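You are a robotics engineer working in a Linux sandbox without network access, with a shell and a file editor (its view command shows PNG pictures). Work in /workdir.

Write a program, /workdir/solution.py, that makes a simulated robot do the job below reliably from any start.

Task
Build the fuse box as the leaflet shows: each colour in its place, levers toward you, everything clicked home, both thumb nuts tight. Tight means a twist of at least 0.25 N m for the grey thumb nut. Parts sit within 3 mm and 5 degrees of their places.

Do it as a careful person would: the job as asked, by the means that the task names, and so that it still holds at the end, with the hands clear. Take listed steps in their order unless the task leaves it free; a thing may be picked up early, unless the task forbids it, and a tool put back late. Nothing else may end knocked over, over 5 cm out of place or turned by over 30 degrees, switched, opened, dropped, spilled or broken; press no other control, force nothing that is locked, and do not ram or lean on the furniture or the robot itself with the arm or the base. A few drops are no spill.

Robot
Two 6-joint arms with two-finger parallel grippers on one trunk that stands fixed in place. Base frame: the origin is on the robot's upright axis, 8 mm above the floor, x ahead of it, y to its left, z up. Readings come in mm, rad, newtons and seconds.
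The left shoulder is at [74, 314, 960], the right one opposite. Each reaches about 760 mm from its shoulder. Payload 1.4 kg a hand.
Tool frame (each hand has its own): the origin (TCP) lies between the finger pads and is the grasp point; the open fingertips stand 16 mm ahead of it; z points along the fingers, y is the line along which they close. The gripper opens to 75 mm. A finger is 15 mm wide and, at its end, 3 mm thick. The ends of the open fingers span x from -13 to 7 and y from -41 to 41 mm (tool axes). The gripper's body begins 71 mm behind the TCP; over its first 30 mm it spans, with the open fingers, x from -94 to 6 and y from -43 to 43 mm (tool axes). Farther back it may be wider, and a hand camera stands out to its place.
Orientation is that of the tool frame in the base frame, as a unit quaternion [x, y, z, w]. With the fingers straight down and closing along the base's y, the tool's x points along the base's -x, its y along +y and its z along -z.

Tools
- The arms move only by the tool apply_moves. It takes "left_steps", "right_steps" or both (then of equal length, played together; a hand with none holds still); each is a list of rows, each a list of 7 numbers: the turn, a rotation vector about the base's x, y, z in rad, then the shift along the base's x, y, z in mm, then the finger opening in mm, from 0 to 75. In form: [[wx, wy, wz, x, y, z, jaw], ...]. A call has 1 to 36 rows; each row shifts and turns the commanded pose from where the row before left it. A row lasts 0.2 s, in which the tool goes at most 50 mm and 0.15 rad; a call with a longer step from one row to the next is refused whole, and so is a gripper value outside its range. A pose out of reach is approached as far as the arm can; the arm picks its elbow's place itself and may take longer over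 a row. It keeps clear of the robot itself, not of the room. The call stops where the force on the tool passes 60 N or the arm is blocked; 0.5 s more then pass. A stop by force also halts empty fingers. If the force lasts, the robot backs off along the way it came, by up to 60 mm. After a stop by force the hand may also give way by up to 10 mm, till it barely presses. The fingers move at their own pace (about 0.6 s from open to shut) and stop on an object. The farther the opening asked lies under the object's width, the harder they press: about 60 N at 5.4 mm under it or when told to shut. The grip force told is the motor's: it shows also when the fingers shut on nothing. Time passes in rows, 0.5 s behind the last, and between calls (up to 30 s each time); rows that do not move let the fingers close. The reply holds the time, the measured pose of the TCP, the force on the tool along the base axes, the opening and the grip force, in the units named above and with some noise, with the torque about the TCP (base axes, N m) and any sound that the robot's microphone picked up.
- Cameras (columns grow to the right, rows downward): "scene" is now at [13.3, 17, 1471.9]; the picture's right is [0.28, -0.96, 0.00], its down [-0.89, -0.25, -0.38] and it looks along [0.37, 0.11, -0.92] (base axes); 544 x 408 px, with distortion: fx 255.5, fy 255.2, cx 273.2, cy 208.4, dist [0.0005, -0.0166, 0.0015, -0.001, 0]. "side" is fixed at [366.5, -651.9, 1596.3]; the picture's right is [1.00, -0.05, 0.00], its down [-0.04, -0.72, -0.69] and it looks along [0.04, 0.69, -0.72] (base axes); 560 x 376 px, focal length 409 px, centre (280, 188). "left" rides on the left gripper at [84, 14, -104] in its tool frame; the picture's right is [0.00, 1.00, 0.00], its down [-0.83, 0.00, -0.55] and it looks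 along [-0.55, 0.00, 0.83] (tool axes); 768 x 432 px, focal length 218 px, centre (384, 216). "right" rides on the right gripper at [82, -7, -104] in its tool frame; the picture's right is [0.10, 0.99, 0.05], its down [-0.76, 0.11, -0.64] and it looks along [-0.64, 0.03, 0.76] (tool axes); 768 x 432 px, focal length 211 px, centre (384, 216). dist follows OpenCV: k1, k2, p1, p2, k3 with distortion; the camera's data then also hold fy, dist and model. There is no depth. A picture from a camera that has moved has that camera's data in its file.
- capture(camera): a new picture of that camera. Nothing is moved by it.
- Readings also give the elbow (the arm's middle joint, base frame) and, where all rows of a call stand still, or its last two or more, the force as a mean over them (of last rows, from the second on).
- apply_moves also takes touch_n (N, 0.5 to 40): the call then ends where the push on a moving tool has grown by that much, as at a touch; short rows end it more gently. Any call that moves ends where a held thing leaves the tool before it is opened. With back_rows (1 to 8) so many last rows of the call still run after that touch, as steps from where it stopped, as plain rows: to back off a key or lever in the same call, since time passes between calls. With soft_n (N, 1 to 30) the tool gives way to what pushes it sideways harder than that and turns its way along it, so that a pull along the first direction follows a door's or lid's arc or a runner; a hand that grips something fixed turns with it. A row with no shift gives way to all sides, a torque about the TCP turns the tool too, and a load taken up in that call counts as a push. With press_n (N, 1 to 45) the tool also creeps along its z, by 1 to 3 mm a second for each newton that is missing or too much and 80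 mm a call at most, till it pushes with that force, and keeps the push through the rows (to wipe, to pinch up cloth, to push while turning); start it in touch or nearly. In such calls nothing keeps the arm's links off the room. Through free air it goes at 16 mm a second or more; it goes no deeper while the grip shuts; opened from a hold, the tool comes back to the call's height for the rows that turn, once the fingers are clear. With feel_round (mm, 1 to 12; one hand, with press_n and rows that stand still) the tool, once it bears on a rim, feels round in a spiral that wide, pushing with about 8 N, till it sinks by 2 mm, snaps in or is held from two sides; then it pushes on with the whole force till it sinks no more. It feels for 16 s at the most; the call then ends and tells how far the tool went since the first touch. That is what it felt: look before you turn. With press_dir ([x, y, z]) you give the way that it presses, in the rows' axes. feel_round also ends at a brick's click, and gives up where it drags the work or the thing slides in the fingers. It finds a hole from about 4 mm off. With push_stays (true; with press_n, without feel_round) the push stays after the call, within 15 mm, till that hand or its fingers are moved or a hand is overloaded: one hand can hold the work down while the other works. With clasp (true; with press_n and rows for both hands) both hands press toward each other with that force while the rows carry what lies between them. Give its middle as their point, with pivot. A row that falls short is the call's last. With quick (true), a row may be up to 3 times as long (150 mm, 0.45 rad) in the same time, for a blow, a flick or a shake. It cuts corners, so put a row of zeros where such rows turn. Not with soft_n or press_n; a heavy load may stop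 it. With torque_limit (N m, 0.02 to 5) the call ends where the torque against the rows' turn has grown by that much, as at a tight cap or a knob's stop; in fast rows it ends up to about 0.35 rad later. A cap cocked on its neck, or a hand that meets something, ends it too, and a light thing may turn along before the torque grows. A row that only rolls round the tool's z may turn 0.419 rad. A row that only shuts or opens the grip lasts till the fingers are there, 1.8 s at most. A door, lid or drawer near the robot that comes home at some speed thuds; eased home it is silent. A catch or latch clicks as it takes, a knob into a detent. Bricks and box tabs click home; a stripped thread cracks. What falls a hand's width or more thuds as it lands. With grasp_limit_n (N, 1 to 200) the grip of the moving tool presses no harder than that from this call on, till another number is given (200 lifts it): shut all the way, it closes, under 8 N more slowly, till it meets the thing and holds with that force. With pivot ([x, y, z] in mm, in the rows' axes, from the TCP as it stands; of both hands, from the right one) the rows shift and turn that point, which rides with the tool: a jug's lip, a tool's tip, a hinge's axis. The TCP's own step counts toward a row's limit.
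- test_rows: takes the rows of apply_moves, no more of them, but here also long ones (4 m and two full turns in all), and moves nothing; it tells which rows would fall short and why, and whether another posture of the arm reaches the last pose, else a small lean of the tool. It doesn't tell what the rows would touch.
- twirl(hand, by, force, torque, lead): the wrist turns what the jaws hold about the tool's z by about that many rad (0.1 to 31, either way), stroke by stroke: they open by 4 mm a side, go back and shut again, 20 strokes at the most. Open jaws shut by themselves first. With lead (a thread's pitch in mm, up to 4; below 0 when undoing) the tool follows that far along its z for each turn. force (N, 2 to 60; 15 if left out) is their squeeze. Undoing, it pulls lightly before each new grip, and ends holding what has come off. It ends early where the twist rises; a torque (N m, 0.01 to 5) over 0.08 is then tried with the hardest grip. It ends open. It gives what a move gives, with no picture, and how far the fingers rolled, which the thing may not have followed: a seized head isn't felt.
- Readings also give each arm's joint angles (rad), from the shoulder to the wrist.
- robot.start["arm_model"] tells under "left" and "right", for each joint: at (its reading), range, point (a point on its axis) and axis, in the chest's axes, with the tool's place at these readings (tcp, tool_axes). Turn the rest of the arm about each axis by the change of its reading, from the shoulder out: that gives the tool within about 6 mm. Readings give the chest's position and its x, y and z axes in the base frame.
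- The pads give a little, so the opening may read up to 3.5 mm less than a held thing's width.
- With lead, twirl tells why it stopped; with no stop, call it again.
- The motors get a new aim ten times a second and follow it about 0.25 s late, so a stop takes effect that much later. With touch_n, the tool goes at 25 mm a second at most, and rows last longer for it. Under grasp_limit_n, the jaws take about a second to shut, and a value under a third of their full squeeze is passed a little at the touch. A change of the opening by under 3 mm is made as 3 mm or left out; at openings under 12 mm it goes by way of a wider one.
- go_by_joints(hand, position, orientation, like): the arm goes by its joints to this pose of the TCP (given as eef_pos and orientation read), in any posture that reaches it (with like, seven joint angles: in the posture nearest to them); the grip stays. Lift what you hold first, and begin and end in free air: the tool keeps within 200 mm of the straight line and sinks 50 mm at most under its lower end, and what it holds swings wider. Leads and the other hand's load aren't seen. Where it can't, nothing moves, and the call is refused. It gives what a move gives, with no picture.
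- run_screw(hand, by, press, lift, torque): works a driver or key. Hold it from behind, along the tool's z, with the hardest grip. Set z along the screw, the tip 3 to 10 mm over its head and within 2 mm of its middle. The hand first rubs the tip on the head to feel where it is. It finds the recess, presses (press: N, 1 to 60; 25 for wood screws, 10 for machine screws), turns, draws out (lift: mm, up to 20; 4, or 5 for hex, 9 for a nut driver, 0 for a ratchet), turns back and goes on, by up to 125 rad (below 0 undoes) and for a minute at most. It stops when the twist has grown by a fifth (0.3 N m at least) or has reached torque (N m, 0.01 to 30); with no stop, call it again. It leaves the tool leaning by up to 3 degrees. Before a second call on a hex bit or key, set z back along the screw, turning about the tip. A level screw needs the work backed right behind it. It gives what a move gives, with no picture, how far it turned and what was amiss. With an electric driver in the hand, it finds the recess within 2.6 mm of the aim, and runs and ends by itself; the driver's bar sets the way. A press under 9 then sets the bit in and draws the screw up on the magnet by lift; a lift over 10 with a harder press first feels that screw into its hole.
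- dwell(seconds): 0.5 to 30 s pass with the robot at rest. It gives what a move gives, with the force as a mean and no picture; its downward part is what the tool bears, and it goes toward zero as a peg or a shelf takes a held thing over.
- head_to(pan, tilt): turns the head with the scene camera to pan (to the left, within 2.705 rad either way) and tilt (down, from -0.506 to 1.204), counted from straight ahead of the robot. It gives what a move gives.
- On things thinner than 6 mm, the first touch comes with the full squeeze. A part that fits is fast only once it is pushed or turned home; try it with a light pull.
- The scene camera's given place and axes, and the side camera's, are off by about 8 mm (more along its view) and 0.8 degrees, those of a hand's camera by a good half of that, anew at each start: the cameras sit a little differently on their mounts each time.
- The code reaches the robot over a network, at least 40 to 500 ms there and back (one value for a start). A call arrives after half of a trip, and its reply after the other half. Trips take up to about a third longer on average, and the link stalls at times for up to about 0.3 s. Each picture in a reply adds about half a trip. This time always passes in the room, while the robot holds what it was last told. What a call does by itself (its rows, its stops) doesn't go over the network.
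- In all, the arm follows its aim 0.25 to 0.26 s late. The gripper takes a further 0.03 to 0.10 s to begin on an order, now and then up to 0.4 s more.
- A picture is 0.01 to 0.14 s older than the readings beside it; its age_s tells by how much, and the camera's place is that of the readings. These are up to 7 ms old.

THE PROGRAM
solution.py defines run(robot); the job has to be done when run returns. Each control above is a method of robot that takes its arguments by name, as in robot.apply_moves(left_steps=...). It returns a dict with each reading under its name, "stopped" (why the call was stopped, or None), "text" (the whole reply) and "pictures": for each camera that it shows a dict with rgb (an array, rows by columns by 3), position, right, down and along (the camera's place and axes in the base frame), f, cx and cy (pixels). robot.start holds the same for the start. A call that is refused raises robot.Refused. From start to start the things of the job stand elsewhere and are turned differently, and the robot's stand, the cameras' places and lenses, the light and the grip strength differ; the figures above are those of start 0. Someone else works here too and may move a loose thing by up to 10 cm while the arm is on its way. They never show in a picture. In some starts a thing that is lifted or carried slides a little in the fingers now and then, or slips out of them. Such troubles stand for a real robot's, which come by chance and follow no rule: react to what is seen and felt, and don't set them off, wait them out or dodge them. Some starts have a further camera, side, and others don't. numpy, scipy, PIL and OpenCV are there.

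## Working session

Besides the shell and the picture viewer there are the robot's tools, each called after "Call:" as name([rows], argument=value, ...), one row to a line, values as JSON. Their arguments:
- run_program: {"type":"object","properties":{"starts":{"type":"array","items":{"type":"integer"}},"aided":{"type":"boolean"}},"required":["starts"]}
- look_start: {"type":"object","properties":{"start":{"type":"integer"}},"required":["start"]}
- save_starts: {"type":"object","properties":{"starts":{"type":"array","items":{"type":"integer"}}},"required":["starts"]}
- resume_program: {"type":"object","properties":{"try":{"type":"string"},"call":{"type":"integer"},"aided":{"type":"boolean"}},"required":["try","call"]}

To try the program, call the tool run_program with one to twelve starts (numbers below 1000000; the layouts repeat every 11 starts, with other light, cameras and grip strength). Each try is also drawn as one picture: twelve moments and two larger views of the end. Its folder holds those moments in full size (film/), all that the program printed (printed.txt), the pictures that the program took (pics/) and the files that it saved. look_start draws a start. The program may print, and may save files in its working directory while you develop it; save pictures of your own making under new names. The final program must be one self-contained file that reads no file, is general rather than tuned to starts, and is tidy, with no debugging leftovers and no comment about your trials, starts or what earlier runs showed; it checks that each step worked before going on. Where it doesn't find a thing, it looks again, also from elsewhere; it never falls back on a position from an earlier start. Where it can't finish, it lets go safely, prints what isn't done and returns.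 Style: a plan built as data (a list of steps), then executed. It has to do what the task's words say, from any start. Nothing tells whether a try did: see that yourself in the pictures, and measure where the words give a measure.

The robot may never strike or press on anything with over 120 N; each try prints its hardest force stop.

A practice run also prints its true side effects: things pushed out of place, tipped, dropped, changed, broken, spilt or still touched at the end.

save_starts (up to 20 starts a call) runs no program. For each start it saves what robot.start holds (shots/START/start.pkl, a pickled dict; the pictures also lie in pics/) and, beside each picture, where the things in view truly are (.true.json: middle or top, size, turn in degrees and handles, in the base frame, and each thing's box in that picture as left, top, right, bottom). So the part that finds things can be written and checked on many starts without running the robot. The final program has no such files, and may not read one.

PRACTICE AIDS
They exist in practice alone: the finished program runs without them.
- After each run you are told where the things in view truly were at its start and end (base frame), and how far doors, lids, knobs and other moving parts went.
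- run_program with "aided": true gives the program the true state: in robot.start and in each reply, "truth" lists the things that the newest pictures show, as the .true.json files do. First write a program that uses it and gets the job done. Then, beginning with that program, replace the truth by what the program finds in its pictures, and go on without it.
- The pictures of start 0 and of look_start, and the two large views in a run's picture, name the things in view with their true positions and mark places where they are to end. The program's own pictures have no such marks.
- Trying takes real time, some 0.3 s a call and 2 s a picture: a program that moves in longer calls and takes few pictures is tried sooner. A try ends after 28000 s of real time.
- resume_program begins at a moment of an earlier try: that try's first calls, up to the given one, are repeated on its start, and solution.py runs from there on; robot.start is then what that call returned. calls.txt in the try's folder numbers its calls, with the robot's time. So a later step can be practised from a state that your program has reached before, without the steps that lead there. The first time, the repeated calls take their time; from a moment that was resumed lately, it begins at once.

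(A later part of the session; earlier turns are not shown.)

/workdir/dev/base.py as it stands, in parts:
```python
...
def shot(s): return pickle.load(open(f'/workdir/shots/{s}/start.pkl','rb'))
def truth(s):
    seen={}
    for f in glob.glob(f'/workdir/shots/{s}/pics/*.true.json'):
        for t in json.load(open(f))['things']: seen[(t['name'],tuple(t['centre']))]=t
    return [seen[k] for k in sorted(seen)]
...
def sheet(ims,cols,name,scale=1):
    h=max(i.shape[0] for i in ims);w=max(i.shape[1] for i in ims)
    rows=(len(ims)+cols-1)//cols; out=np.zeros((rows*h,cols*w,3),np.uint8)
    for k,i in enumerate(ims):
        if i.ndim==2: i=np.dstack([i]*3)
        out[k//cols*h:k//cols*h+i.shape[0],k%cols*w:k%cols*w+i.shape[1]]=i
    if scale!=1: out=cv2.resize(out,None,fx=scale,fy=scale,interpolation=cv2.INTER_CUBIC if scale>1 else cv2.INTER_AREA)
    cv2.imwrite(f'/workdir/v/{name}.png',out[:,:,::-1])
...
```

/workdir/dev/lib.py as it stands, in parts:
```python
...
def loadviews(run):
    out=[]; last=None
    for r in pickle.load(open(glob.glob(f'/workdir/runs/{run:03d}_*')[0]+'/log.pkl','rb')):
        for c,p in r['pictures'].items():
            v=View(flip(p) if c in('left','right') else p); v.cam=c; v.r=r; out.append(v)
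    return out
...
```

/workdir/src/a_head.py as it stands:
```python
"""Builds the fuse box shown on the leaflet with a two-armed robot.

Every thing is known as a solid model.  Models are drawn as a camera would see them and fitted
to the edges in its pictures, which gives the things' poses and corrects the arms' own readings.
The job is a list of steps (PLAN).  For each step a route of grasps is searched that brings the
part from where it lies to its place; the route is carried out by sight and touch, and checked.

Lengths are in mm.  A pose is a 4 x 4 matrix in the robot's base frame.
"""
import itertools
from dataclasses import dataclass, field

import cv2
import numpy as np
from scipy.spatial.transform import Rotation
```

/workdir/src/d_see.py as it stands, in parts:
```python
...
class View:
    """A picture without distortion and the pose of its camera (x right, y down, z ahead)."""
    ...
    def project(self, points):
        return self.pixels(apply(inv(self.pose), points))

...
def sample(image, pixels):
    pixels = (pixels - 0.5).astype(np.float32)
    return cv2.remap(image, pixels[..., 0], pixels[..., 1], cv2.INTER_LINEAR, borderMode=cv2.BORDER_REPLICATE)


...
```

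```bash
cd /workdir && cat src/d_see.py && cat dev/models0.py dev/kin.py dev/simple.py dev/lib.py dev/base.py dev/fit.py
```

```text
# --------------------------------------------------------------------------------------------
# Drawing models and fitting them to pictures
# --------------------------------------------------------------------------------------------

class View:
    """A picture without distortion and the pose of its camera (x right, y down, z ahead)."""

    def __init__(self, picture):
        rgb = np.asarray(picture['rgb'])
        self.f, self.centre = picture['f'], np.array([picture['cx'], picture['cy']])
        if picture.get('dist') is not None:
            cx, cy = self.centre - 0.5
            given = np.array([[self.f, 0, cx], [0, picture.get('fy', self.f), cy], [0, 0, 1]])
            plain = np.array([[self.f, 0, cx], [0, self.f, cy], [0, 0, 1]])
            rgb = cv2.undistort(rgb, given, np.asarray(picture['dist'], float), None, plain)
        self.raw = rgb.astype(np.float32)
        self.rgb = self.raw
        self.size = np.array(rgb.shape[1::-1])
        axes = np.c_[picture['right'], picture['down'], picture['along']]
        self.told = pose(Rotation.from_matrix(axes).as_matrix(), picture['position'])
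        self.pose = self.told

    def pixels(self, local):
        return local[..., :2] / np.maximum(local[..., 2:], 1e-3) * self.f + self.centre

    def project(self, points):
        return self.pixels(apply(inv(self.pose), points))

    def on_level(self, pixels, z):
        """Where the rays through these pixels meet the level z."""
        flat = (np.asarray(pixels, float) - self.centre) / self.f
        ray = np.concatenate([flat, np.ones_like(flat[..., :1])], -1) @ self.pose[:3, :3].T
        return self.pose[:3, 3] + ray * (z - self.pose[2, 3]) / np.minimum(ray[..., 2:], -1e-3)

    def window(self, items, margin):
        """The part of the picture that holds the items, as two corners."""
        local = np.vstack([apply(inv(self.pose) @ T, shape.corners) for shape, T in items])
        pixels = self.pixels(local)
        low = np.clip(np.floor(pixels.min(0) - margin), 0, self.size - 2)
        high = np.clip(np.ceil(pixels.max(0) + margin), low + 2, self.size)
        return low.astype(int), high.astype(int)


class Drawing:
    """Items (shape, pose) as a view would show them: the face seen in each pixel, and colours."""

    def __init__(self, view, items, window=None, fine=2):
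        self.view, self.items, self.fine = view, items, fine
        self.low, high = window or (np.zeros(2, int), view.size)
        size = (high - self.low) * fine
        rays = [((self.low[k] + (np.arange(size[k]) + 0.5) / fine - view.centre[k]) / view.f)
                .astype(np.float32) for k in (0, 1)]
        nearness = np.zeros(size[::-1], np.int32)
        base = np.zeros(size[::-1], np.int32)
        colours, self.first = [np.array([PAINTS['unknown']], np.float32)], [1]
        for shape, T in items:
            self._draw(shape, inv(view.pose) @ T, rays, nearness, base)
            rise = shape.planes[:, :3] @ T[2, :3]
            colours.append(shape.colours * (0.58 + np.where(rise > 0, 0.42, 0.15) * rise)[:, None])
            self.first.append(self.first[-1] + len(shape.planes))
        self.face = base + (nearness & 31)
        image = np.take(np.vstack(colours).astype(np.uint8), self.face, axis=0)
        image = cv2.resize(image, tuple(high - self.low), interpolation=cv2.INTER_AREA)
        self.rgb = cv2.GaussianBlur(image.astype(np.float32), (0, 0), 0.6)

    def _draw(self, shape, M, rays, nearness, base):
        """Casts rays at each solid.  The low bits of an inverse depth hold the face's number."""
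        local = apply(M, shape.corners)
        pixels = (self.view.pixels(local) - self.low) * self.fine
        starts, size = shape.first_corner[:-1], nearness.shape[::-1]
        lows = np.clip(np.minimum.reduceat(pixels, starts) - 1, 0, size).astype(int)
        highs = np.clip(np.maximum.reduceat(pixels, starts) + 1, 0, size).astype(int)
        normal = shape.planes[:, :3] @ M[:3, :3].T
        offset = shape.planes[:, 3] - normal @ M[:3, 3]
        slope = (-normal / np.where(abs(offset) < 1e-3, 1e-3, offset)[:, None]).astype(np.float32)
        shown = (highs > lows).all(1) & (np.maximum.reduceat(local[:, 2], starts) > 5)
        for s in np.flatnonzero(shown):
            (u0, v0), (u1, v1), f0 = lows[s], highs[s], shape.first_face[s]
            across, down = rays[0][u0:u1], rays[1][v0:v1, None]
            enter, leave = None, np.float32(0)
            for f in range(f0, shape.first_face[s + 1]):
                level = slope[f, 0] * across + (slope[f, 1] * down + slope[f, 2])
                if offset[f] > 0:
                    level = level.view(np.int32) & ~31 | (f - f0)
                    enter = level if enter is None else np.minimum(enter, level, out=enter)
                else:
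                    leave = np.maximum(level, leave, out=level)
            if enter is not None:
                hit = (enter.view(np.float32) > leave) & (enter > nearness[v0:v1, u0:u1])
                np.copyto(nearness[v0:v1, u0:u1], enter, where=hit)
                np.copyto(base[v0:v1, u0:u1], self.first[-1] + f0, where=hit)

    def face_at(self, pixels):
        at = np.clip((pixels - self.low) * self.fine, 0, np.array(self.face.shape[::-1]) - 1).astype(int)
        return self.face[at[..., 1], at[..., 0]]

    def mask(self, index):
        face = self.face[::self.fine, ::self.fine]
        return (face >= self.first[index]) & (face < self.first[index + 1])


def sample(image, pixels):
    pixels = (pixels - 0.5).astype(np.float32)
    return cv2.remap(image, pixels[..., 0], pixels[..., 1], cv2.INTER_LINEAR, borderMode=cv2.BORDER_REPLICATE)


def slopes(image, pixels, normal, reach):
    """The change of brightness and hue along short lines that cross edges."""
    line = pixels[:, None] + np.arange(-reach - 0.5, reach + 1)[:, None] * normal[:, None]
    along = normal[:, None, ::-1] * [1, -1]
    profile = sum(sample(image, line + k * along) for k in (-1, 0, 1)) / 3
    return np.diff(np.log(profile + 25), axis=1) @ HUE_AXES


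HUE_AXES = np.array([[0.58, 0.58, 0.58], [0.9, -0.9, 0], [0.5, 0.5, -1.0]], np.float32).T
TAPER = np.array([0.15, 0.55, 0.9, 1, 0.9, 0.55, 0.15], np.float32)


class Edges:
    """Points on an item's drawn edges, each with the three likeliest places of it in the picture."""

    def __init__(self, drawing, index, reach, spacing=3.0):
        self.view = view = drawing.view
        shape, T = drawing.items[index]
        M = inv(view.pose) @ T
        local = apply(M, shape.corners)
        facing = shape.planes @ inv(M)[:, 3] > 0
        edges = shape.edges[facing[shape.edges[:, 2:]].any(1)]
        a, b = local[edges[:, 0]], local[edges[:, 1]]
        length = np.linalg.norm(np.cross(b - a, unit(a + b)), axis=1) * view.f / np.maximum((a + b)[:, 2] / 2, 60)
        count = np.maximum(np.round(length / spacing), length > 1.2).astype(int)
        edges = np.repeat(edges, count, axis=0)
        share = (np.arange(len(edges)) - np.repeat(np.cumsum(count) - count, count) + 0.5) / np.repeat(count, count)
        a, b = local[edges[:, 0]], local[edges[:, 1]]
        at = a + share[:, None] * (b - a)
        pixels = view.pixels(at)
        normal = unit(view.pixels(at + 0.01 * unit(b - a)) - pixels)[:, ::-1] * [1, -1]
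        sides = [drawing.face_at(pixels + k * 0.6 * normal) - drawing.first[index] for k in (-1, 1)]
        keep = (at[:, 2] > 15) & (pixels > 4).all(1) & (pixels < view.size - 4).all(1) & (sides[0] != sides[1])
        keep &= np.any([side == edges[:, k] for side in sides for k in (2, 3)], axis=0)
        keep = np.flatnonzero(keep)
        if len(keep):
            drawn = slopes(drawing.rgb, pixels[keep] - drawing.low, normal[keep], 4)
            strength = np.linalg.norm(drawn, axis=2)
            clear = strength[:, 3:6].max(1) > np.maximum(0.05, 0.45 * strength[:, 2:7].max(1))
            keep, drawn = keep[clear], drawn[clear]
        self.ends, self.share = edges[keep, :2], share[keep, None]
        self.points = shape.corners[self.ends[:, 0]] * (1 - self.share) + shape.corners[self.ends[:, 1]] * self.share
        self.normal, self.pixels = normal[keep], pixels[keep]
        self.places = self.trust = np.zeros((0, 3))
        if len(keep):
            self._match(drawn, slopes(view.rgb, self.pixels, self.normal, reach + 4))

    def _match(self, drawn, seen):
        model = drawn[:, 1:-1]
        power = np.einsum('ntc,ntc,t->n', model, model, TAPER)[:, None]

        def likeness(profile):
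            parts = np.lib.stride_tricks.sliding_window_view(profile, 7, axis=1)
            energy = np.einsum('ndct,ndct,t->nd', parts, parts, TAPER)
            return np.einsum('ndct,ntc->nd', parts, model * TAPER[:, None]), energy

        def summit(c):
            bend = np.minimum(c[:, :-2] - 2 * c[:, 1:-1] + c[:, 2:], -1e-6)
            return np.clip((c[:, :-2] - c[:, 2:]) / (2 * bend), -0.8, 0.8)

        c, energy = likeness(seen)
        inner = c[:, 1:-1]
        agree = np.clip(inner / np.sqrt(power * (energy[:, 1:-1] + 0.002)), 0, 1)
        trust = agree ** 3 * np.clip(inner / power / 0.5, 0, 1) * np.clip(inner / np.sqrt(power) / 0.15, 0, 1)
        trust *= (inner >= c[:, :-2]) & (inner > c[:, 2:])
        places = np.arange(inner.shape[1]) - inner.shape[1] // 2 + summit(c) - summit(likeness(drawn)[0])
        best = np.argsort(-trust, axis=1)[:, :3]
        self.trust = np.take_along_axis(trust, best, 1)
        self.places = np.take_along_axis(places, best, 1) + (self.pixels * self.normal).sum(1)[:, None]

    def misses(self, M, slack):
        """For a pose in the camera's frame: each point's miss, its weight, and the miss's gradient."""
        local = apply(M, self.points)
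        depth = np.maximum(local[:, 2:], 5)
        off = self.places - (self.view.pixels(local) * self.normal).sum(1)[:, None]
        odds = self.trust * np.exp(-0.5 * (off / slack) ** 2)
        total = odds.sum(1)
        miss = (odds * off).sum(1) / (total + 1e-9)
        weight = total / (total + 0.1) * (odds * self.trust).sum(1) / (total + 1e-9)
        slope = np.c_[self.normal, -(self.normal * local[:, :2] / depth).sum(1)] * self.view.f / depth
        return miss, weight, (slope[:, :, None] * np.c_[self.points, np.ones(len(local))][:, None]).reshape(-1, 12)


EDGE_NOISE = 1.2    # px; wide, because neighbouring points of an edge err together


def adjust(edge_sets, poses_of, x, spread, reach):
    """Fits numbers x, a priori zero within `spread`, so that the edges fall on their places.

    poses_of(x) gives each set's pose in its camera's frame.  Returns x, the information that the
    pictures hold on it, and for each set the summed weight of the points that found an edge.
    """
    spread = np.asarray(spread, float)
    start, steps = np.array(poses_of(x)), np.diag(np.minimum(spread, 1.0) * 1e-3)
    change = np.stack([(np.array(poses_of(x + step)) - start)[:, :3].reshape(-1, 12) / step.max()
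                       for step in steps], -1)
    for slack in np.r_[np.geomspace(max(reach * 0.6, 0.9), 0.8, 7), 0.7, 0.7]:
        information, pull, support = np.zeros((len(x), len(x))), np.zeros(len(x)), []
        for edges, M, dM in zip(edge_sets, poses_of(x), change):
            miss, weight, slope = edges.misses(M, slack)
            J = slope @ dM / EDGE_NOISE
            information += J.T @ (J * weight[:, None])
            pull += J.T @ (weight * miss) / EDGE_NOISE
            support.append(weight.sum())
        x = x + np.linalg.solve(information + np.diag(spread ** -2), pull - x / spread ** 2)
    return x, information, support

PAINTS=dict(unknown=(140,140,140),white=(232,230,226),table=(105,150,125),wood=(212,176,124),mat=(72,78,90),steel=(180,184,196),
 grey=(158,161,168),slate=(112,116,126),black=(42,42,45),ink=(80,80,82),brass=(200,160,70),copper=(205,125,65),red=(195,52,48),blue=(55,90,195),
 yellow=(235,200,55),green=(45,135,70),orange=(250,135,45),brown=(125,72,40),hand=(52,52,54))
BOX=dict(W=124,D=81.8,H=20.3,t=3.3,m=29.1,m2=57.6,L=96.2,L2=102.8,rw=17.1,r=9.4,sp=29.1,sl=7.3,sw=2.6,p=17.4,t0=25.,t1=40.6,tw=.7,sy=18.7,sz=24.5,E=54.,E2=58.2,ey=-60.9,ew=7.3,ez=24.3,bw=6.,bz=14.,c1=38.8,c2=48.3,cw=6.6,cw2=9.,cz=20.4,px=108.4,py=60.,pr=7.,pz=58.,sr=3.,stz=76.,F=5.,MW=138.,MD=96.,MZ=1.,my=0.)
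def box(W,D,H,t,m,m2,L,L2,rw,r,sp,sl,sw,p,t0,t1,tw,sy,sz,E,E2,ey,ew,ez,bw,bz,c1,c2,cw,cw2,cz,px,py,pr,pz,sr,stz,F,MW,MD,MZ,my):
    s=[block(MW,(my-MD,my+MD),(0,MZ),'mat'),block(W-.8,D-.8,(MZ,F),'white'),block(W,(-D,-D+t),(F,H),'white'),block(m,(D-t,D),(F,H),'white'),
       block(L,rw,(r-1,r),'steel'),block(E,(ey-bw,ey+bw),(F,bz),'grey')]
    for k in(-1,1):
        s+=[block((k*W,k*(W-t)),D-t,(F,H),'white'),block((k*m2,k*W),(D-t,D),(F,H),'white'),block((k*L,k*L2),sy,(F,sz),'grey'),block((k*E,k*E2),(ey-ew,ey+ew),(F,ez),'grey'),
            drum(k*px,py,pr,(F,pz),'white'),drum(k*px,py,sr,(pz,stz),'brass',8)]
        s+=[block((k*c1,k*c2),(ey+j*cw,ey+j*cw2),(F,cz),'grey') for j in(-1,1)]
        s+=[decal(((i-3.5)*p-tw,(i-3.5)*p+tw),(k*t0,k*t1),F+.3,'ink') for i in range(9)]
    s+=[decal((i*sp-sl,i*sp+sl),sw,r,'black') for i in range(-3,4)]
    return s
BOARD=dict(x0=-385.,x1=445.,y0=-110.,y1=205.,zt=-8.5)
def board(x0,x1,y0,y1,zt): return [block((x0,x1),(y0,y1),(zt,0),'wood')]
def table(): return [block((-650,650),(-400,500),(-30,-8.5),'table')]
FINGER=dict(zt=16.,xh=6.5,xh3=6.5,xl0=-4.,xl1=-16.,xl2=-35.,xl3=-55.,xl4=-80.,yo0=2.5,yo1=5.,yo2=12.,yo3=19.,yo4=22.,yi=1.5,z4=-63.,yi0=0.)
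def finger(k,w,zt,xh,xh3,xl0,xl1,xl2,xl3,xl4,yo0,yo1,yo2,yo3,yo4,yi,z4,yi0):
    Z=[zt,0,-25,-48,z4]
    R=[oblong((xl,xh+(xh3-xh)*(16-z)/64),(k*(w/2+yi0+yi*(16-z)/64),k*(w/2+yo)),z) for z,xl,yo in zip(Z,[xl0,xl1,xl2,xl3,xl4],[yo0,yo1,yo2,yo3,yo4])]
    return [(R[i+1],R[i],'hand') for i in range(4)]
def gripper(w,**P): return finger(1,w,**P)+finger(-1,w,**P)
def palm(): return [block((-94,8),45,(-92,-64),'hand'),drum(-44,0,29,(-195,-92),'hand')]
import numpy as np
from scipy.spatial.transform import Rotation as Rot
SIDE={'left':1,'right':-1}
LO=np.array([-2.58,-1.535,0.035,-1.535,0.035,-2.059]); HI=np.array([3.01,2.059,3.054,1.535,3.106,2.059])
FORE=np.hypot(60,245); BEND=np.arctan2(60,245)
def ik(hand,p,R):
    """joint angles in the right arm's sign convention, and the smallest room to a limit"""
    x,z=R[:,0],R[:,2]
    W=p-166.3*z-44*x-np.array([60,300*SIDE[hand],959.9])
    q1=np.arctan2(W[1],W[0]); e=np.array([np.cos(q1),np.sin(q1),0]); n=np.array([-e[1],e[0],0])
    q5=np.arccos(np.clip(z@n,-1,1)); a=np.arctan2(z@e,z[2])%(2*np.pi)
    r=W@e-20-74*np.sin(a); h=W[2]-74*np.cos(a); d=np.hypot(r,h)
    c=(d*d-264**2-FORE**2)/(2*264*FORE)
    g=np.arccos(np.clip(c,-1,1))
    q2=np.arctan2(r,h)-np.arctan2(FORE*np.sin(g),264+FORE*np.cos(g)); q3=g+BEND; q4=a-q2-q3
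    a5=np.cos(a)*e-np.sin(a)*np.array([0,0,1.])
    q6=np.arctan2(np.cross(a5,x)@z,a5@x)
    q=np.array([q1,q2,q3,q4,q5,q6])
    return q,min((q-LO).min(),(HI-q).min()),264+FORE-d
import pickle
DOWN=Rot.from_quat([0,1,0,0]).as_matrix()
def rot(ax,deg): return Rot.from_euler(ax,deg,degrees=True).as_matrix()
def orient(head=0,pitch=0,roll=0): return rot('z',head)@rot('y',-pitch)@DOWN@rot('z',roll)
class Sim:
    def __init__(s,robot):
        s.r=robot; st=robot.start; s.last=st; s.log=[]
        s.cur={h:[np.array(st[h+'_eef_pos'],float),Rot.from_quat(st[h+'_orientation']).as_matrix()] for h in SIDE}
        s.jaw={h:75 for h in SIDE}
    def go(s,h,p,R=None,jaw=None,step=40,hold=2,quiet=False,**kw):
        p0,R0=s.cur[h]; p=np.array(p,float); R=R0 if R is None else R
        if jaw is not None: s.jaw[h]=jaw
        k=ik(h,p,R)
        if k[1]<0 or k[2]<0: print('UNREACHABLE',h,p,k); return
        w=Rot.from_matrix(R@R0.T).as_rotvec(); d=p-p0
        n=int(max(np.linalg.norm(d)/step,np.linalg.norm(w)/0.13))+1
        r=s.r.apply_moves(**{h+'_steps':[[*(w/n),*(d/n),s.jaw[h]]]*n+[[0]*6+[s.jaw[h]]]*hold},**kw)
        s.cur[h]=[p,R]; s.last=r
        pm=np.array(r[h+'_eef_pos']); Rm=Rot.from_quat(r[h+'_orientation']).as_matrix()
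        extra=[l for l in r['text'].split('\n') if not any(k in l for k in('clock','_eef','_orient','_force','_mean','_ft_','_gripper','_joint a','_elbow','chest','head pan','joints allow'))]
        if not quiet: print(h,p.round(1),'err',(pm-p).round(1),np.degrees(Rot.from_matrix(Rm@R.T).as_rotvec()).round(1),'F',r[h+'_wrist_force'],'w',r[h+'_gripper_width'],r[h+'_grasp_force'],r['stopped'],extra)
        if 'out of reach' in r['text'] or r['stopped']: s.cur[h]=[pm,Rm]
        return r
    def snap(s,c,tag=''):
        r=s.r.capture(camera=c); r['tag']=tag; s.log.append(r); pickle.dump(s.log,open('log.pkl','wb')); return r
import sys,time; sys.path.insert(0,'/workdir/dev')
from base import *
for f in ['src/a_head.py','src/b_geom.py','dev/models0.py','src/d_see.py']: exec(compile(open('/workdir/'+f).read(),f,'exec'))
def loadviews(run):
    out=[]; last=None
    for r in pickle.load(open(glob.glob(f'/workdir/runs/{run:03d}_*')[0]+'/log.pkl','rb')):
        for c,p in r['pictures'].items():
            v=View(flip(p) if c in('left','right') else p); v.cam=c; v.r=r; out.append(v)
    return out
def overlay(v,E,s=2,win=None,Ms=None):
    o=cv2.resize(v.rgb.astype(np.uint8),None,fx=s,fy=s,interpolation=cv2.INTER_CUBIC)
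    for j,e in enumerate(E):
        off=e.places-(e.pixels*e.normal).sum(1)[:,None]; g=(e.trust*np.exp(-.5*off**2)).max(1) if len(off) else []
        for p,q in zip(e.pixels,g): cv2.circle(o,(int((p[0]*s-.5)*16),int((p[1]*s-.5)*16)),16 if s>=2 else 8,(0,255,0) if q>.25 else (255,0,0),-1,cv2.LINE_AA,4)
    if win: o=o[int(win[1]*s):int(win[3]*s),int(win[0]*s):int(win[2]*s)]
    return o
import numpy as np, pickle, cv2, json, glob
from scipy.spatial.transform import Rotation as Rot
np.set_printoptions(precision=3,suppress=True,linewidth=160)
def shot(s): return pickle.load(open(f'/workdir/shots/{s}/start.pkl','rb'))
def truth(s):
    seen={}
    for f in glob.glob(f'/workdir/shots/{s}/pics/*.true.json'):
        for t in json.load(open(f))['things']: seen[(t['name'],tuple(t['centre']))]=t
    return [seen[k] for k in sorted(seen)]
def ray(p,uv):
    K=np.array([[p['f'],0,p['cx']],[0,p.get('fy',p['f']),p['cy']],[0,0,1.]])
    n=cv2.undistortPoints(np.array([[uv]],float),K,np.array(p.get('dist',np.zeros(5)),float))[0,0]
    d=n[0]*p['right']+n[1]*p['down']+p['along']; return d/np.linalg.norm(d)
def tri(obs):
    A=np.zeros((3,3));b=np.zeros(3)
    for p,uv in obs:
        d=ray(p,uv);M=np.eye(3)-np.outer(d,d);A+=M;b+=M@p['position']
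    return np.linalg.solve(A,b)
def onz(p,uv,z):
    d=ray(p,uv); return p['position']+d*(z-p['position'][2])/d[2]
def loadpics(run):
    return [list(r['pictures'].values())[0] for r in pickle.load(open(glob.glob(f'/workdir/runs/{run:03d}_*')[0]+'/log.pkl','rb')) if r['pictures']]
def sheet(ims,cols,name,scale=1):
    h=max(i.shape[0] for i in ims);w=max(i.shape[1] for i in ims)
    rows=(len(ims)+cols-1)//cols; out=np.zeros((rows*h,cols*w,3),np.uint8)
    for k,i in enumerate(ims):
        if i.ndim==2: i=np.dstack([i]*3)
        out[k//cols*h:k//cols*h+i.shape[0],k%cols*w:k%cols*w+i.shape[1]]=i
    if scale!=1: out=cv2.resize(out,None,fx=scale,fy=scale,interpolation=cv2.INTER_CUBIC if scale>1 else cv2.INTER_AREA)
    cv2.imwrite(f'/workdir/v/{name}.png',out[:,:,::-1])
def zoom(img,x0,y0,x1,y1,s,grid=20,gain=1,gamma=1):
    o=cv2.resize(np.ascontiguousarray(img[y0:y1,x0:x1]),None,fx=s,fy=s,interpolation=cv2.INTER_CUBIC)
    o=np.clip(255*(o/255.*gain)**gamma,0,255).astype(np.uint8)
    if grid:
        for x in range((x0//grid+1)*grid,x1,grid):
            X=int((x-x0+.5)*s); cv2.line(o,(X,0),(X,8),(255,0,0),1); cv2.putText(o,str(x),(X-12,20),0,.4,(255,0,0),1)
            for y in range((y0//grid+1)*grid,y1,grid): cv2.circle(o,(X,int((y-y0+.5)*s)),1,(255,0,0),-1)
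        for y in range((y0//grid+1)*grid,y1,grid):
            Y=int((y-y0+.5)*s); cv2.line(o,(0,Y),(8,Y),(255,0,0),1); cv2.putText(o,str(y),(10,Y+4),0,.4,(255,0,0),1)
    return o
def flip(p):
    q=dict(p); q['rgb']=np.ascontiguousarray(p['rgb'][::-1,::-1]); q['right']=-p['right']; q['down']=-p['down']; return q
exec(open('/workdir/dev/lib.py').read())
class Th:
    def __init__(s,fn,P,T,spread=None,args=(),use=True,only=None):
        s.fn,s.P,s.T,s.args,s.use,s.only=fn,P,T,args,use,only; s.spread=None if spread is None else np.array(spread,float)
    def shape(s,P=None): return Shape(s.fn(*s.args,**(P or s.P)))
def gfit(views,things,free,reaches,camspread=(20,20,20,.1,.1,.1),psig=3.,extra=None,verbose=True):
    """free: list of (dict,key)"""
    for reach in reaches:
        n=0; ci={}; ti={}; sp=[]; x0=[]
        for v in views:
            if getattr(v,'same',None) is not None: ci[id(v)]=ci[id(v.same)]
            elif camspread is not None: ci[id(v)]=n; n+=6; sp+=list(camspread); x0+=list(gap(getattr(v,'prior',v.pose),v.pose))
        for t in things:
            if t.spread is not None: ti[id(t)]=n; n+=6; sp+=list(t.spread); x0+=[0]*6
        p0=n; n+=len(free); sp=np.array(sp+[psig]*len(free)); x0=np.array(x0+[0.]*len(free))
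        shapes={id(t):t.shape() for t in things}; dsh={}
        for t in things:
            dsh[id(t)]=[(p0+j,(t.shape({**P,k:P[k]+.01}).corners-shapes[id(t)].corners)/.01) for j,(P,k) in enumerate(free) if P is t.P]
        sets=[]
        for v in views:
            ts=[t for t in things if t.only is None or v in t.only]
            d=Drawing(v,[(shapes[id(t)],t.T) for t in ts]+(extra(v) if extra else [])); v.E=[]
            for j,t in enumerate(ts):
                if not t.use: continue
                e=Edges(d,j,reach); v.E.append(e)
                if len(e.points): sets.append((v,t,e,e.points.copy(),[(k,dc[e.ends[:,0]]*(1-e.share)+dc[e.ends[:,1]]*e.share) for k,dc in dsh[id(t)]]))
        x=np.zeros(n)
        def Mof(v,t,a,b): return inv(nudge(v.pose,a))@nudge(t.T,b)
        for slack in np.r_[np.geomspace(max(reach*.6,.9),.8,5),.7]:
            H=np.diag(sp**-2.); g=-(x+x0)/sp**2; tot=0; cnt=0; ss=0
            for v,t,e,P0,dP in sets:
                e.points=P0+sum(d*x[k] for k,d in dP) if dP else P0
                a=x[ci[id(v)]:][:6] if id(v) in ci else np.zeros(6); b=x[ti[id(t)]:][:6] if id(t) in ti else np.zeros(6)
                M=Mof(v,t,a,b); miss,w,sl=e.misses(M,slack); cols=[];J=[]
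                for k in range(6):
                    h=np.eye(6)[k]*1e-4
                    if id(v) in ci: cols.append(ci[id(v)]+k); J.append(sl@((Mof(v,t,a+h,b)-M)[:3].ravel()/1e-4))
                    if id(t) in ti: cols.append(ti[id(t)]+k); J.append(sl@((Mof(v,t,a,b+h)-M)[:3].ravel()/1e-4))
                gl=sl.reshape(-1,3,4)[:,:,3]@M[:3,:3]
                for k,d in dP: cols.append(k); J.append((gl*d).sum(1))
                J=np.array(J).T; H[np.ix_(cols,cols)]+=J.T@(J*w[:,None]); g[cols]+=J.T@(w*miss); tot+=w.sum(); cnt+=len(w); ss+=(w*miss**2).sum()
                e.w=w
            x+=np.linalg.solve(H,g)
        for v in views:
            if id(v) in ci: v.pose=nudge(v.pose,x[ci[id(v)]:][:6])
        for t in things:
            if id(t) in ti: t.T=nudge(t.T,x[ti[id(t)]:][:6])
        for j,(P,k) in enumerate(free): P[k]=float(P[k]+x[p0+j])
    sd=np.sqrt(np.diag(np.linalg.inv(H)))[p0:]
    if verbose: print('support',round(tot/cnt,3),'rms',round(np.sqrt(ss/tot),3),' '.join(f'{k}={P[k]:.2f}'+(f'(±{s:.1f})' if s>.25 else '') for (P,k),s in zip(free,sd)))
def toolpose(r,h): return pose(Rotation.from_quat(r[h+'_orientation']).as_matrix(),r[h+'_eef_pos'])
```

View /workdir/start0/pics/000_scene.png

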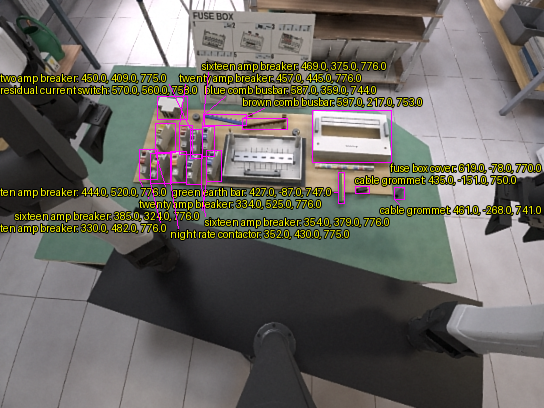

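View /workdir/start0/pics/000_side.png

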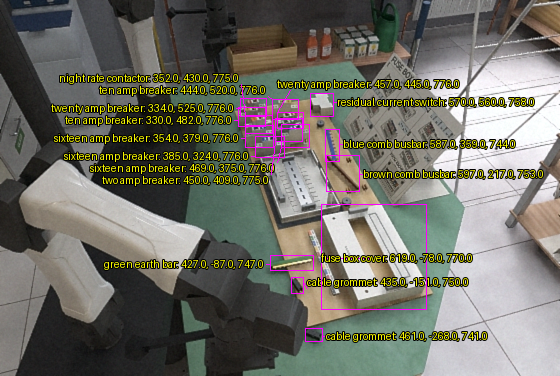

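```bash
cd /workdir && cat > /tmp/a.py <<'E'
exec(open('/workdir/dev/lib.py').read())
V4=loadviews(4); V6=loadviews(6)
sheet([V4[i].rgb.astype(np.uint8) for i in (3,5,7,9)],2,'a')
sheet([V6[i].rgb.astype(np.uint8) for i in (14,16,18,20,22,24,26,28)],2,'b')
E
python /tmp/a.py; cat solution.py | tail -40
```

```text
    return q,min((q-LO).min(),(HI-q).min()),264+FORE-d
import pickle
DOWN=Rot.from_quat([0,1,0,0]).as_matrix()
def rot(ax,deg): return Rot.from_euler(ax,deg,degrees=True).as_matrix()
def orient(head=0,pitch=0,roll=0): return rot('z',head)@rot('y',-pitch)@DOWN@rot('z',roll)
class Sim:
    def __init__(s,robot):
        s.r=robot; st=robot.start; s.last=st; s.log=[]
        s.cur={h:[np.array(st[h+'_eef_pos'],float),Rot.from_quat(st[h+'_orientation']).as_matrix()] for h in SIDE}
        s.jaw={h:75 for h in SIDE}
    def go(s,h,p,R=None,jaw=None,step=40,hold=2,quiet=False,**kw):
        p0,R0=s.cur[h]; p=np.array(p,float); R=R0 if R is None else R
        if jaw is not None: s.jaw[h]=jaw
        k=ik(h,p,R)
        if k[1]<0 or k[2]<0: print('UNREACHABLE',h,p,k); return
        w=Rot.from_matrix(R@R0.T).as_rotvec(); d=p-p0
        n=int(max(np.linalg.norm(d)/step,np.linalg.norm(w)/0.13))+1
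        r=s.r.apply_moves(**{h+'_steps':[[*(w/n),*(d/n),s.jaw[h]]]*n+[[0]*6+[s.jaw[h]]]*hold},**kw)
        s.cur[h]=[p,R]; s.last=r
        pm=np.array(r[h+'_eef_pos']); Rm=Rot.from_quat(r[h+'_orientation']).as_matrix()
        extra=[l for l in r['text'].split('\n') if not any(k in l for k in('clock','_eef','_orient','_force','_mean','_ft_','_gripper','_joint a','_elbow','chest','head pan','joints allow'))]
        if not quiet: print(h,p.round(1),'err',(pm-p).round(1),np.degrees(Rot.from_matrix(Rm@R.T).as_rotvec()).round(1),'F',r[h+'_wrist_force'],'w',r[h+'_gripper_width'],r[h+'_grasp_force'],r['stopped'],extra)
        if 'out of reach' in r['text'] or r['stopped']: s.cur[h]=[pm,Rm]
        return r
    def snap(s,c,tag=''):
        r=s.r.capture(camera=c); r['tag']=tag; s.log.append(r); pickle.dump(s.log,open('log.pkl','wb')); return r
def run(robot):
    s=Sim(robot)
    robot.head_to(pan=0,tilt=0.95)
    s.go('right',[420,-200,1000],orient(20,40))
    s.go('right',[400,0,1180],orient(50,80))
    for roll in (0,30,60,90,115,60,0,-30,-60,-90):
        R=orient(80,90,roll); s.go('right',np.array([240,110,1240])+R@[44,0,0],R); s.snap('scene')
    s.go('right',[400,0,1180],orient(50,80))
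    s.go('right',[420,-200,1000],orient(20,40))
    s.go('right',[380,-100,900],orient(0,0))
    s.go('left',[380,300,1000],orient(-20,40))
    s.go('left',[400,100,990],orient(-60,70))
    for roll in (0,-30,-60,-90,0,30,60,90):
        R=orient(0,0,roll); s.go('right',np.array([440,-60,860])+R@[44,0,0],R); s.snap('left','other')
```

View /workdir/v/a.png

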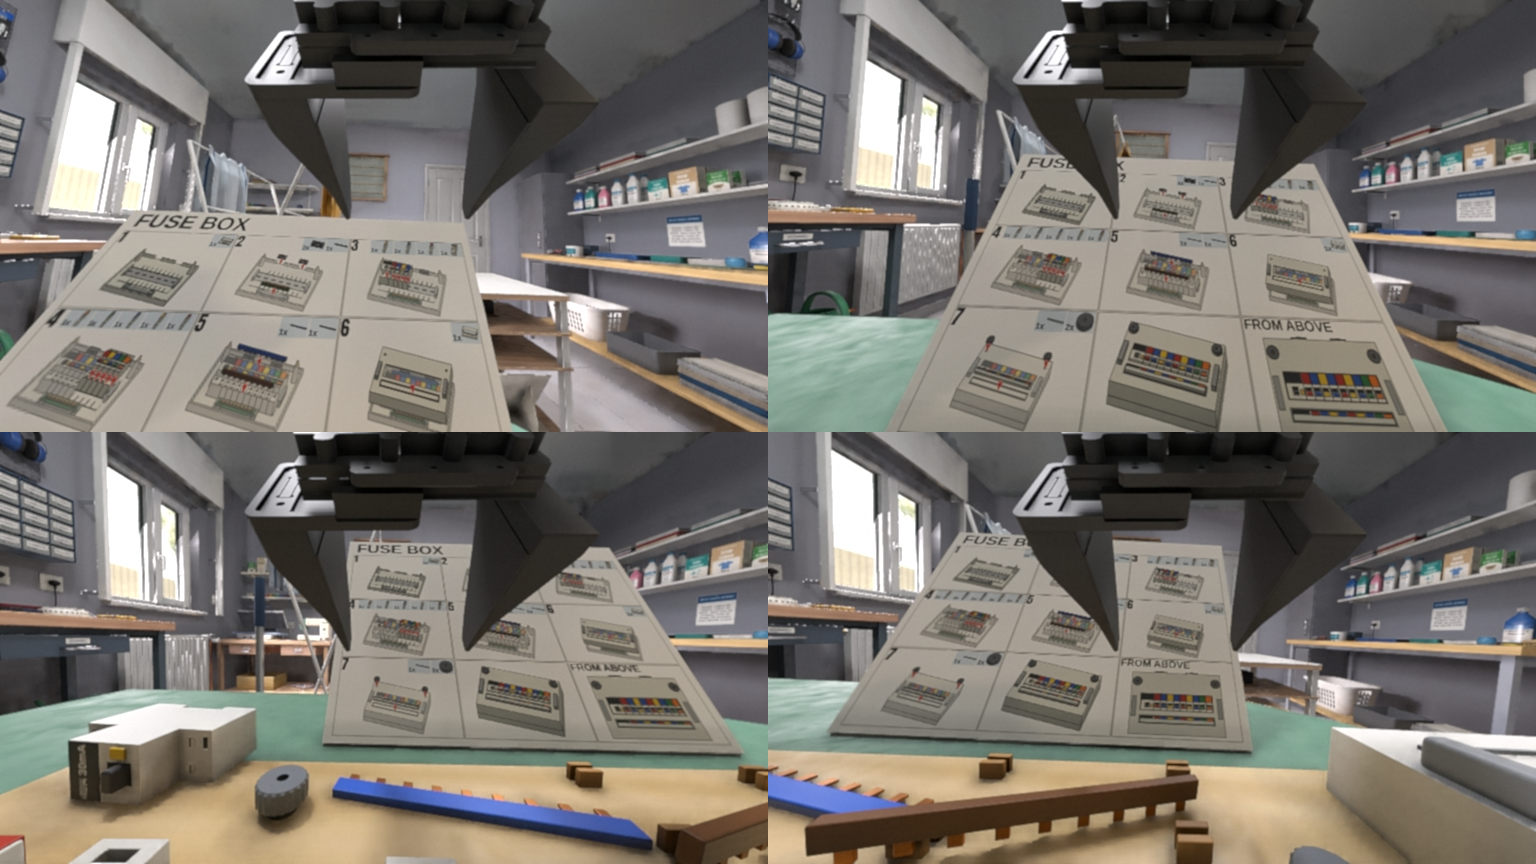

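View /workdir/v/b.png

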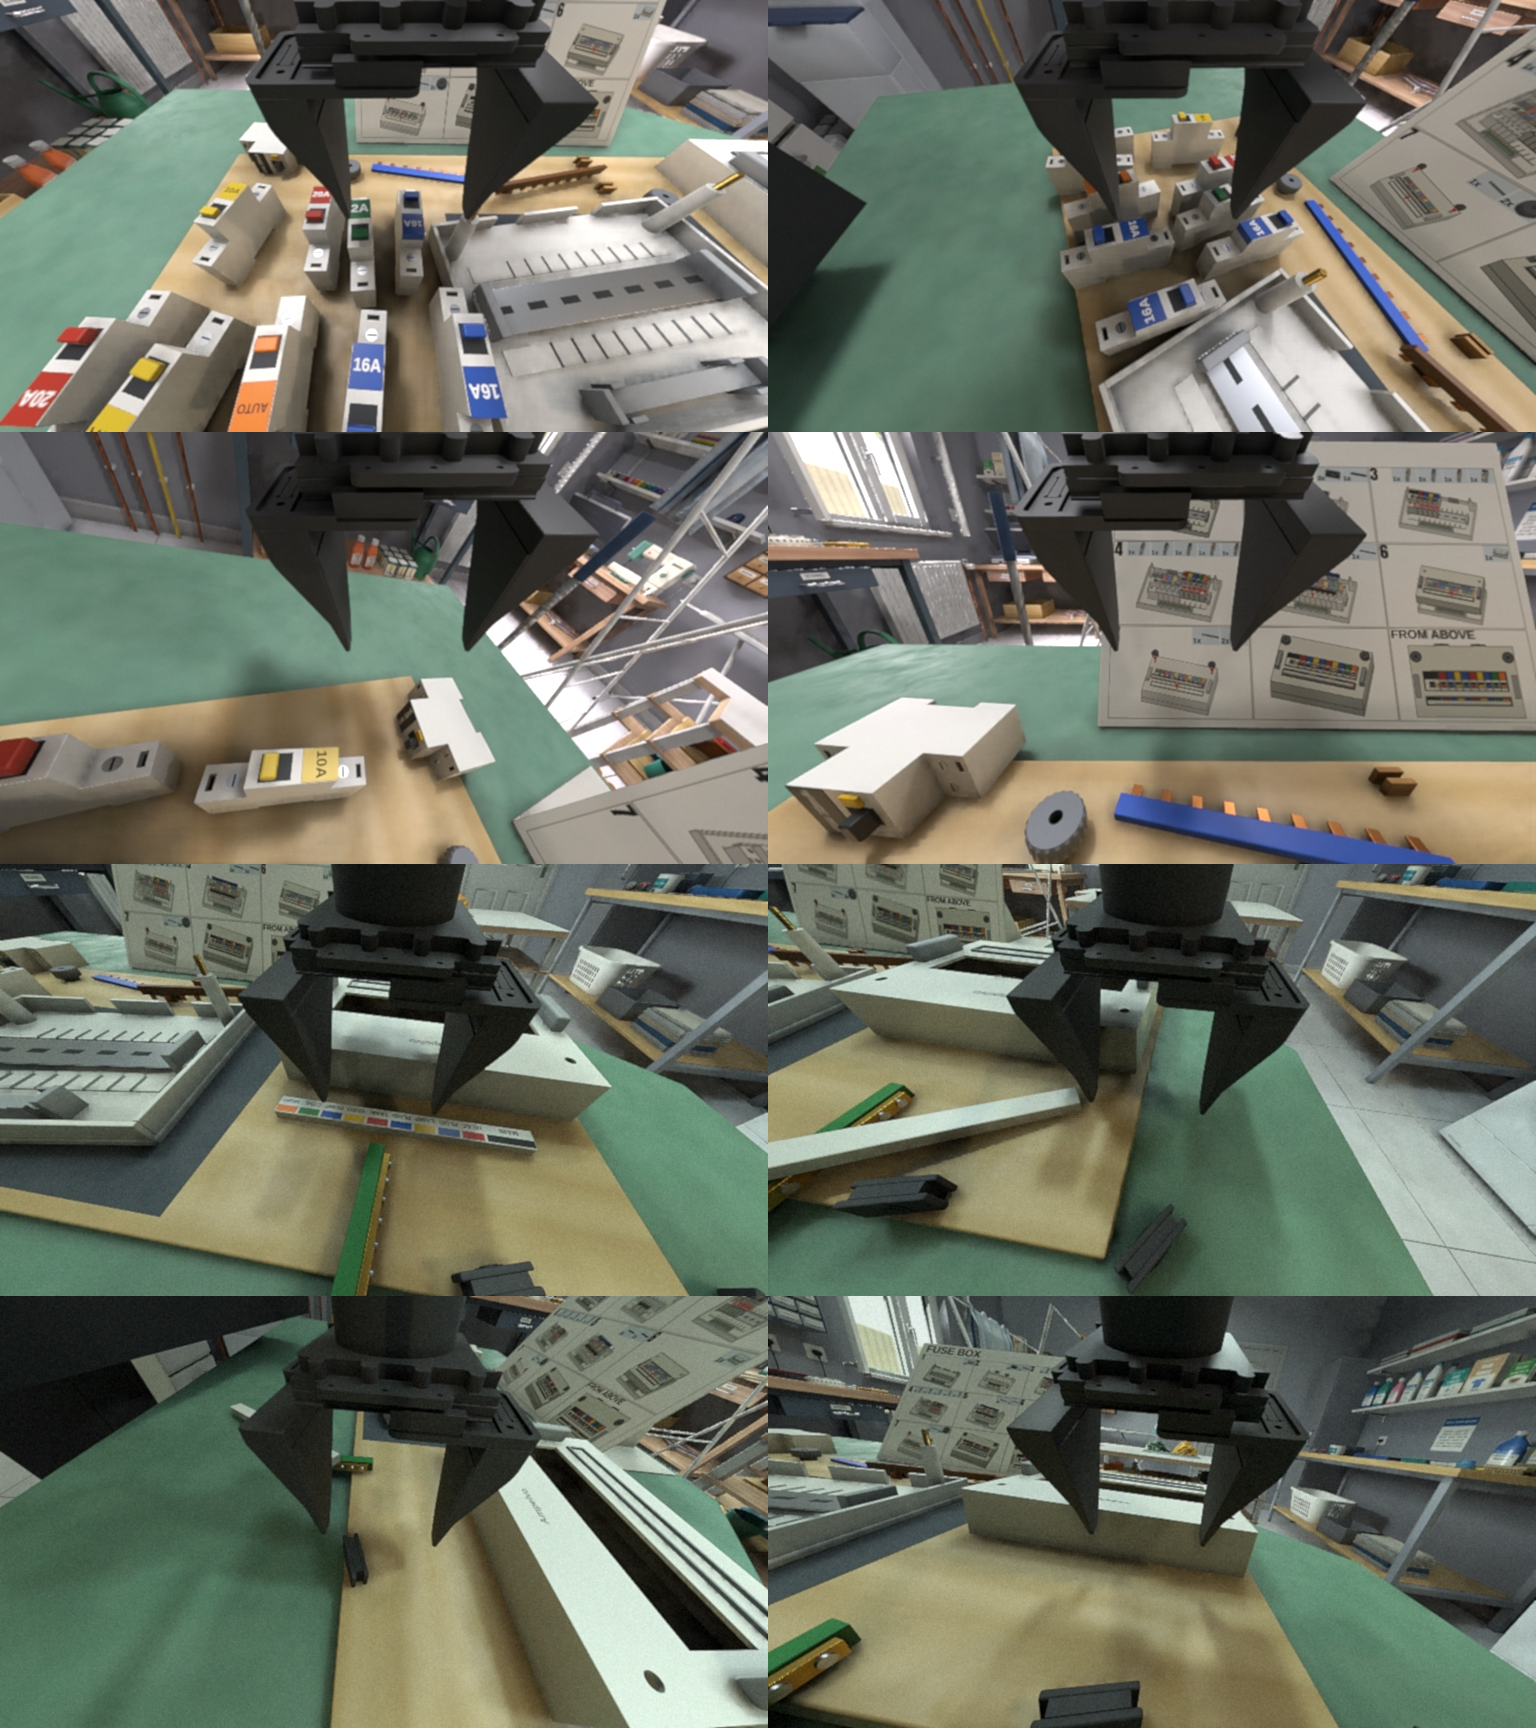

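```bash
cd /workdir && cat > /tmp/a.py <<'E'
exec(open('/workdir/dev/lib.py').read())
ims=[]
for s in list(range(11))+[1001]:
    st=shot(s); v=View(st['pictures']['scene'])
    X,Y=np.meshgrid(np.arange(850,200,-2.),np.arange(680,-600,-2.),indexing='ij')
    o=sample(v.rgb,v.project(np.dstack([X,Y,X*0+760]))).astype(np.uint8)
    for sy in(300,-300): cv2.circle(o,(int((680-sy)/2),int((850-60)/2)),265,(255,0,0),1)
    cv2.putText(o,str(s),(5,20),0,.7,(255,255,0),2); ims.append(o)
sheet(ims,3,'a')
for t in truth(0): print(t)
E
python /tmp/a.py
```

```text
{'name': 'blue comb busbar', 'centre': [587.0, 359.0, 744.0], 'size': [157.0, 6.0, 19.0], 'yaw': 92.0, 'tilt': 90, 'foot_top_z': [741.0, 747.0], 'box': [300, 278, 337, 285]}
{'name': 'brown comb busbar', 'centre': [597.0, 217.0, 753.0], 'size': [157.0, 6.0, 19.0], 'yaw': 118.0, 'tilt': 4, 'foot_top_z': [741.0, 766.0]}
{'name': 'cable grommet', 'centre': [435.0, -151.0, 750.0], 'size': [35.0, 12.0, 17.0], 'yaw': 117.0, 'tilt': 0, 'foot_top_z': [741.0, 758.0], 'box': [9, 235, 37, 250]}
{'name': 'cable grommet', 'centre': [461.0, -268.0, 741.0], 'size': [35.0, 12.0, 17.0], 'yaw': -26.0, 'tilt': 0, 'foot_top_z': [732.0, 749.0]}
{'name': 'fuse box cover', 'centre': [619.0, -78.0, 770.0], 'size': [248.0, 165.0, 59.0], 'yaw': 101.0, 'tilt': 0, 'foot_top_z': [741.0, 800.0], 'box': [28, 265, 194, 334]}
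{'name': 'green earth bar', 'centre': [427.0, -87.0, 747.0], 'size': [107.0, 12.0, 15.0], 'yaw': 10.0, 'tilt': 90, 'foot_top_z': [741.0, 753.0], 'box': [22, 215, 89, 259]}
{'name': 'night rate contactor', 'centre': [352.0, 430.0, 775.0], 'size': [17.0, 87.0, 67.0], 'yaw': 106.0, 'tilt': 0, 'foot_top_z': [741.0, 808.0], 'box': [300, 182, 333, 235]}
{'name': 'residual current switch', 'centre': [570.0, 560.0, 758.0], 'size': [34.0, 87.0, 72.0], 'yaw': 60.0, 'tilt': 90, 'foot_top_z': [741.0, 775.0], 'box': [368, 267, 405, 297]}
{'name': 'sixteen amp breaker', 'centre': [354.0, 379.0, 776.0], 'size': [17.0, 87.0, 70.0], 'yaw': -81.0, 'tilt': 0, 'foot_top_z': [741.0, 811.0], 'box': [271, 183, 306, 231]}
{'name': 'sixteen amp breaker', 'centre': [385.0, 324.0, 776.0], 'size': [17.0, 87.0, 70.0], 'yaw': 95.0, 'tilt': 0, 'foot_top_z': [741.0, 811.0], 'box': [244, 198, 279, 249]}
{'name': 'sixteen amp breaker', 'centre': [469.0, 375.0, 776.0], 'size': [17.0, 87.0, 70.0], 'yaw': 102.0, 'tilt': 0, 'foot_top_z': [741.0, 811.0], 'box': [301, 260, 311, 277]}
{'name': 'ten amp breaker', 'centre': [330.0, 482.0, 776.0], 'size': [17.0, 87.0, 69.0], 'yaw': 88.0, 'tilt': 0, 'foot_top_z': [741.0, 810.0], 'box': [338, 171, 353, 226]}
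{'name': 'ten amp breaker', 'centre': [444.0, 520.0, 776.0], 'size': [17.0, 87.0, 69.0], 'yaw': -90.0, 'tilt': 0, 'foot_top_z': [741.0, 810.0], 'box': [364, 223, 373, 268]}
{'name': 'twenty amp breaker', 'centre': [334.0, 525.0, 776.0], 'size': [17.0, 87.0, 71.0], 'yaw': 100.0, 'tilt': 0, 'foot_top_z': [741.0, 812.0], 'box': [361, 173, 380, 227]}
{'name': 'twenty amp breaker', 'centre': [457.0, 445.0, 776.0], 'size': [17.0, 87.0, 71.0], 'yaw': -77.0, 'tilt': 0, 'foot_top_z': [741.0, 812.0], 'box': [320, 229, 344, 274]}
{'name': 'two amp breaker', 'centre': [450.0, 409.0, 775.0], 'size': [17.0, 87.0, 68.0], 'yaw': -73.0, 'tilt': 0, 'foot_top_z': [741.0, 809.0], 'box': [303, 226, 327, 272]}
```

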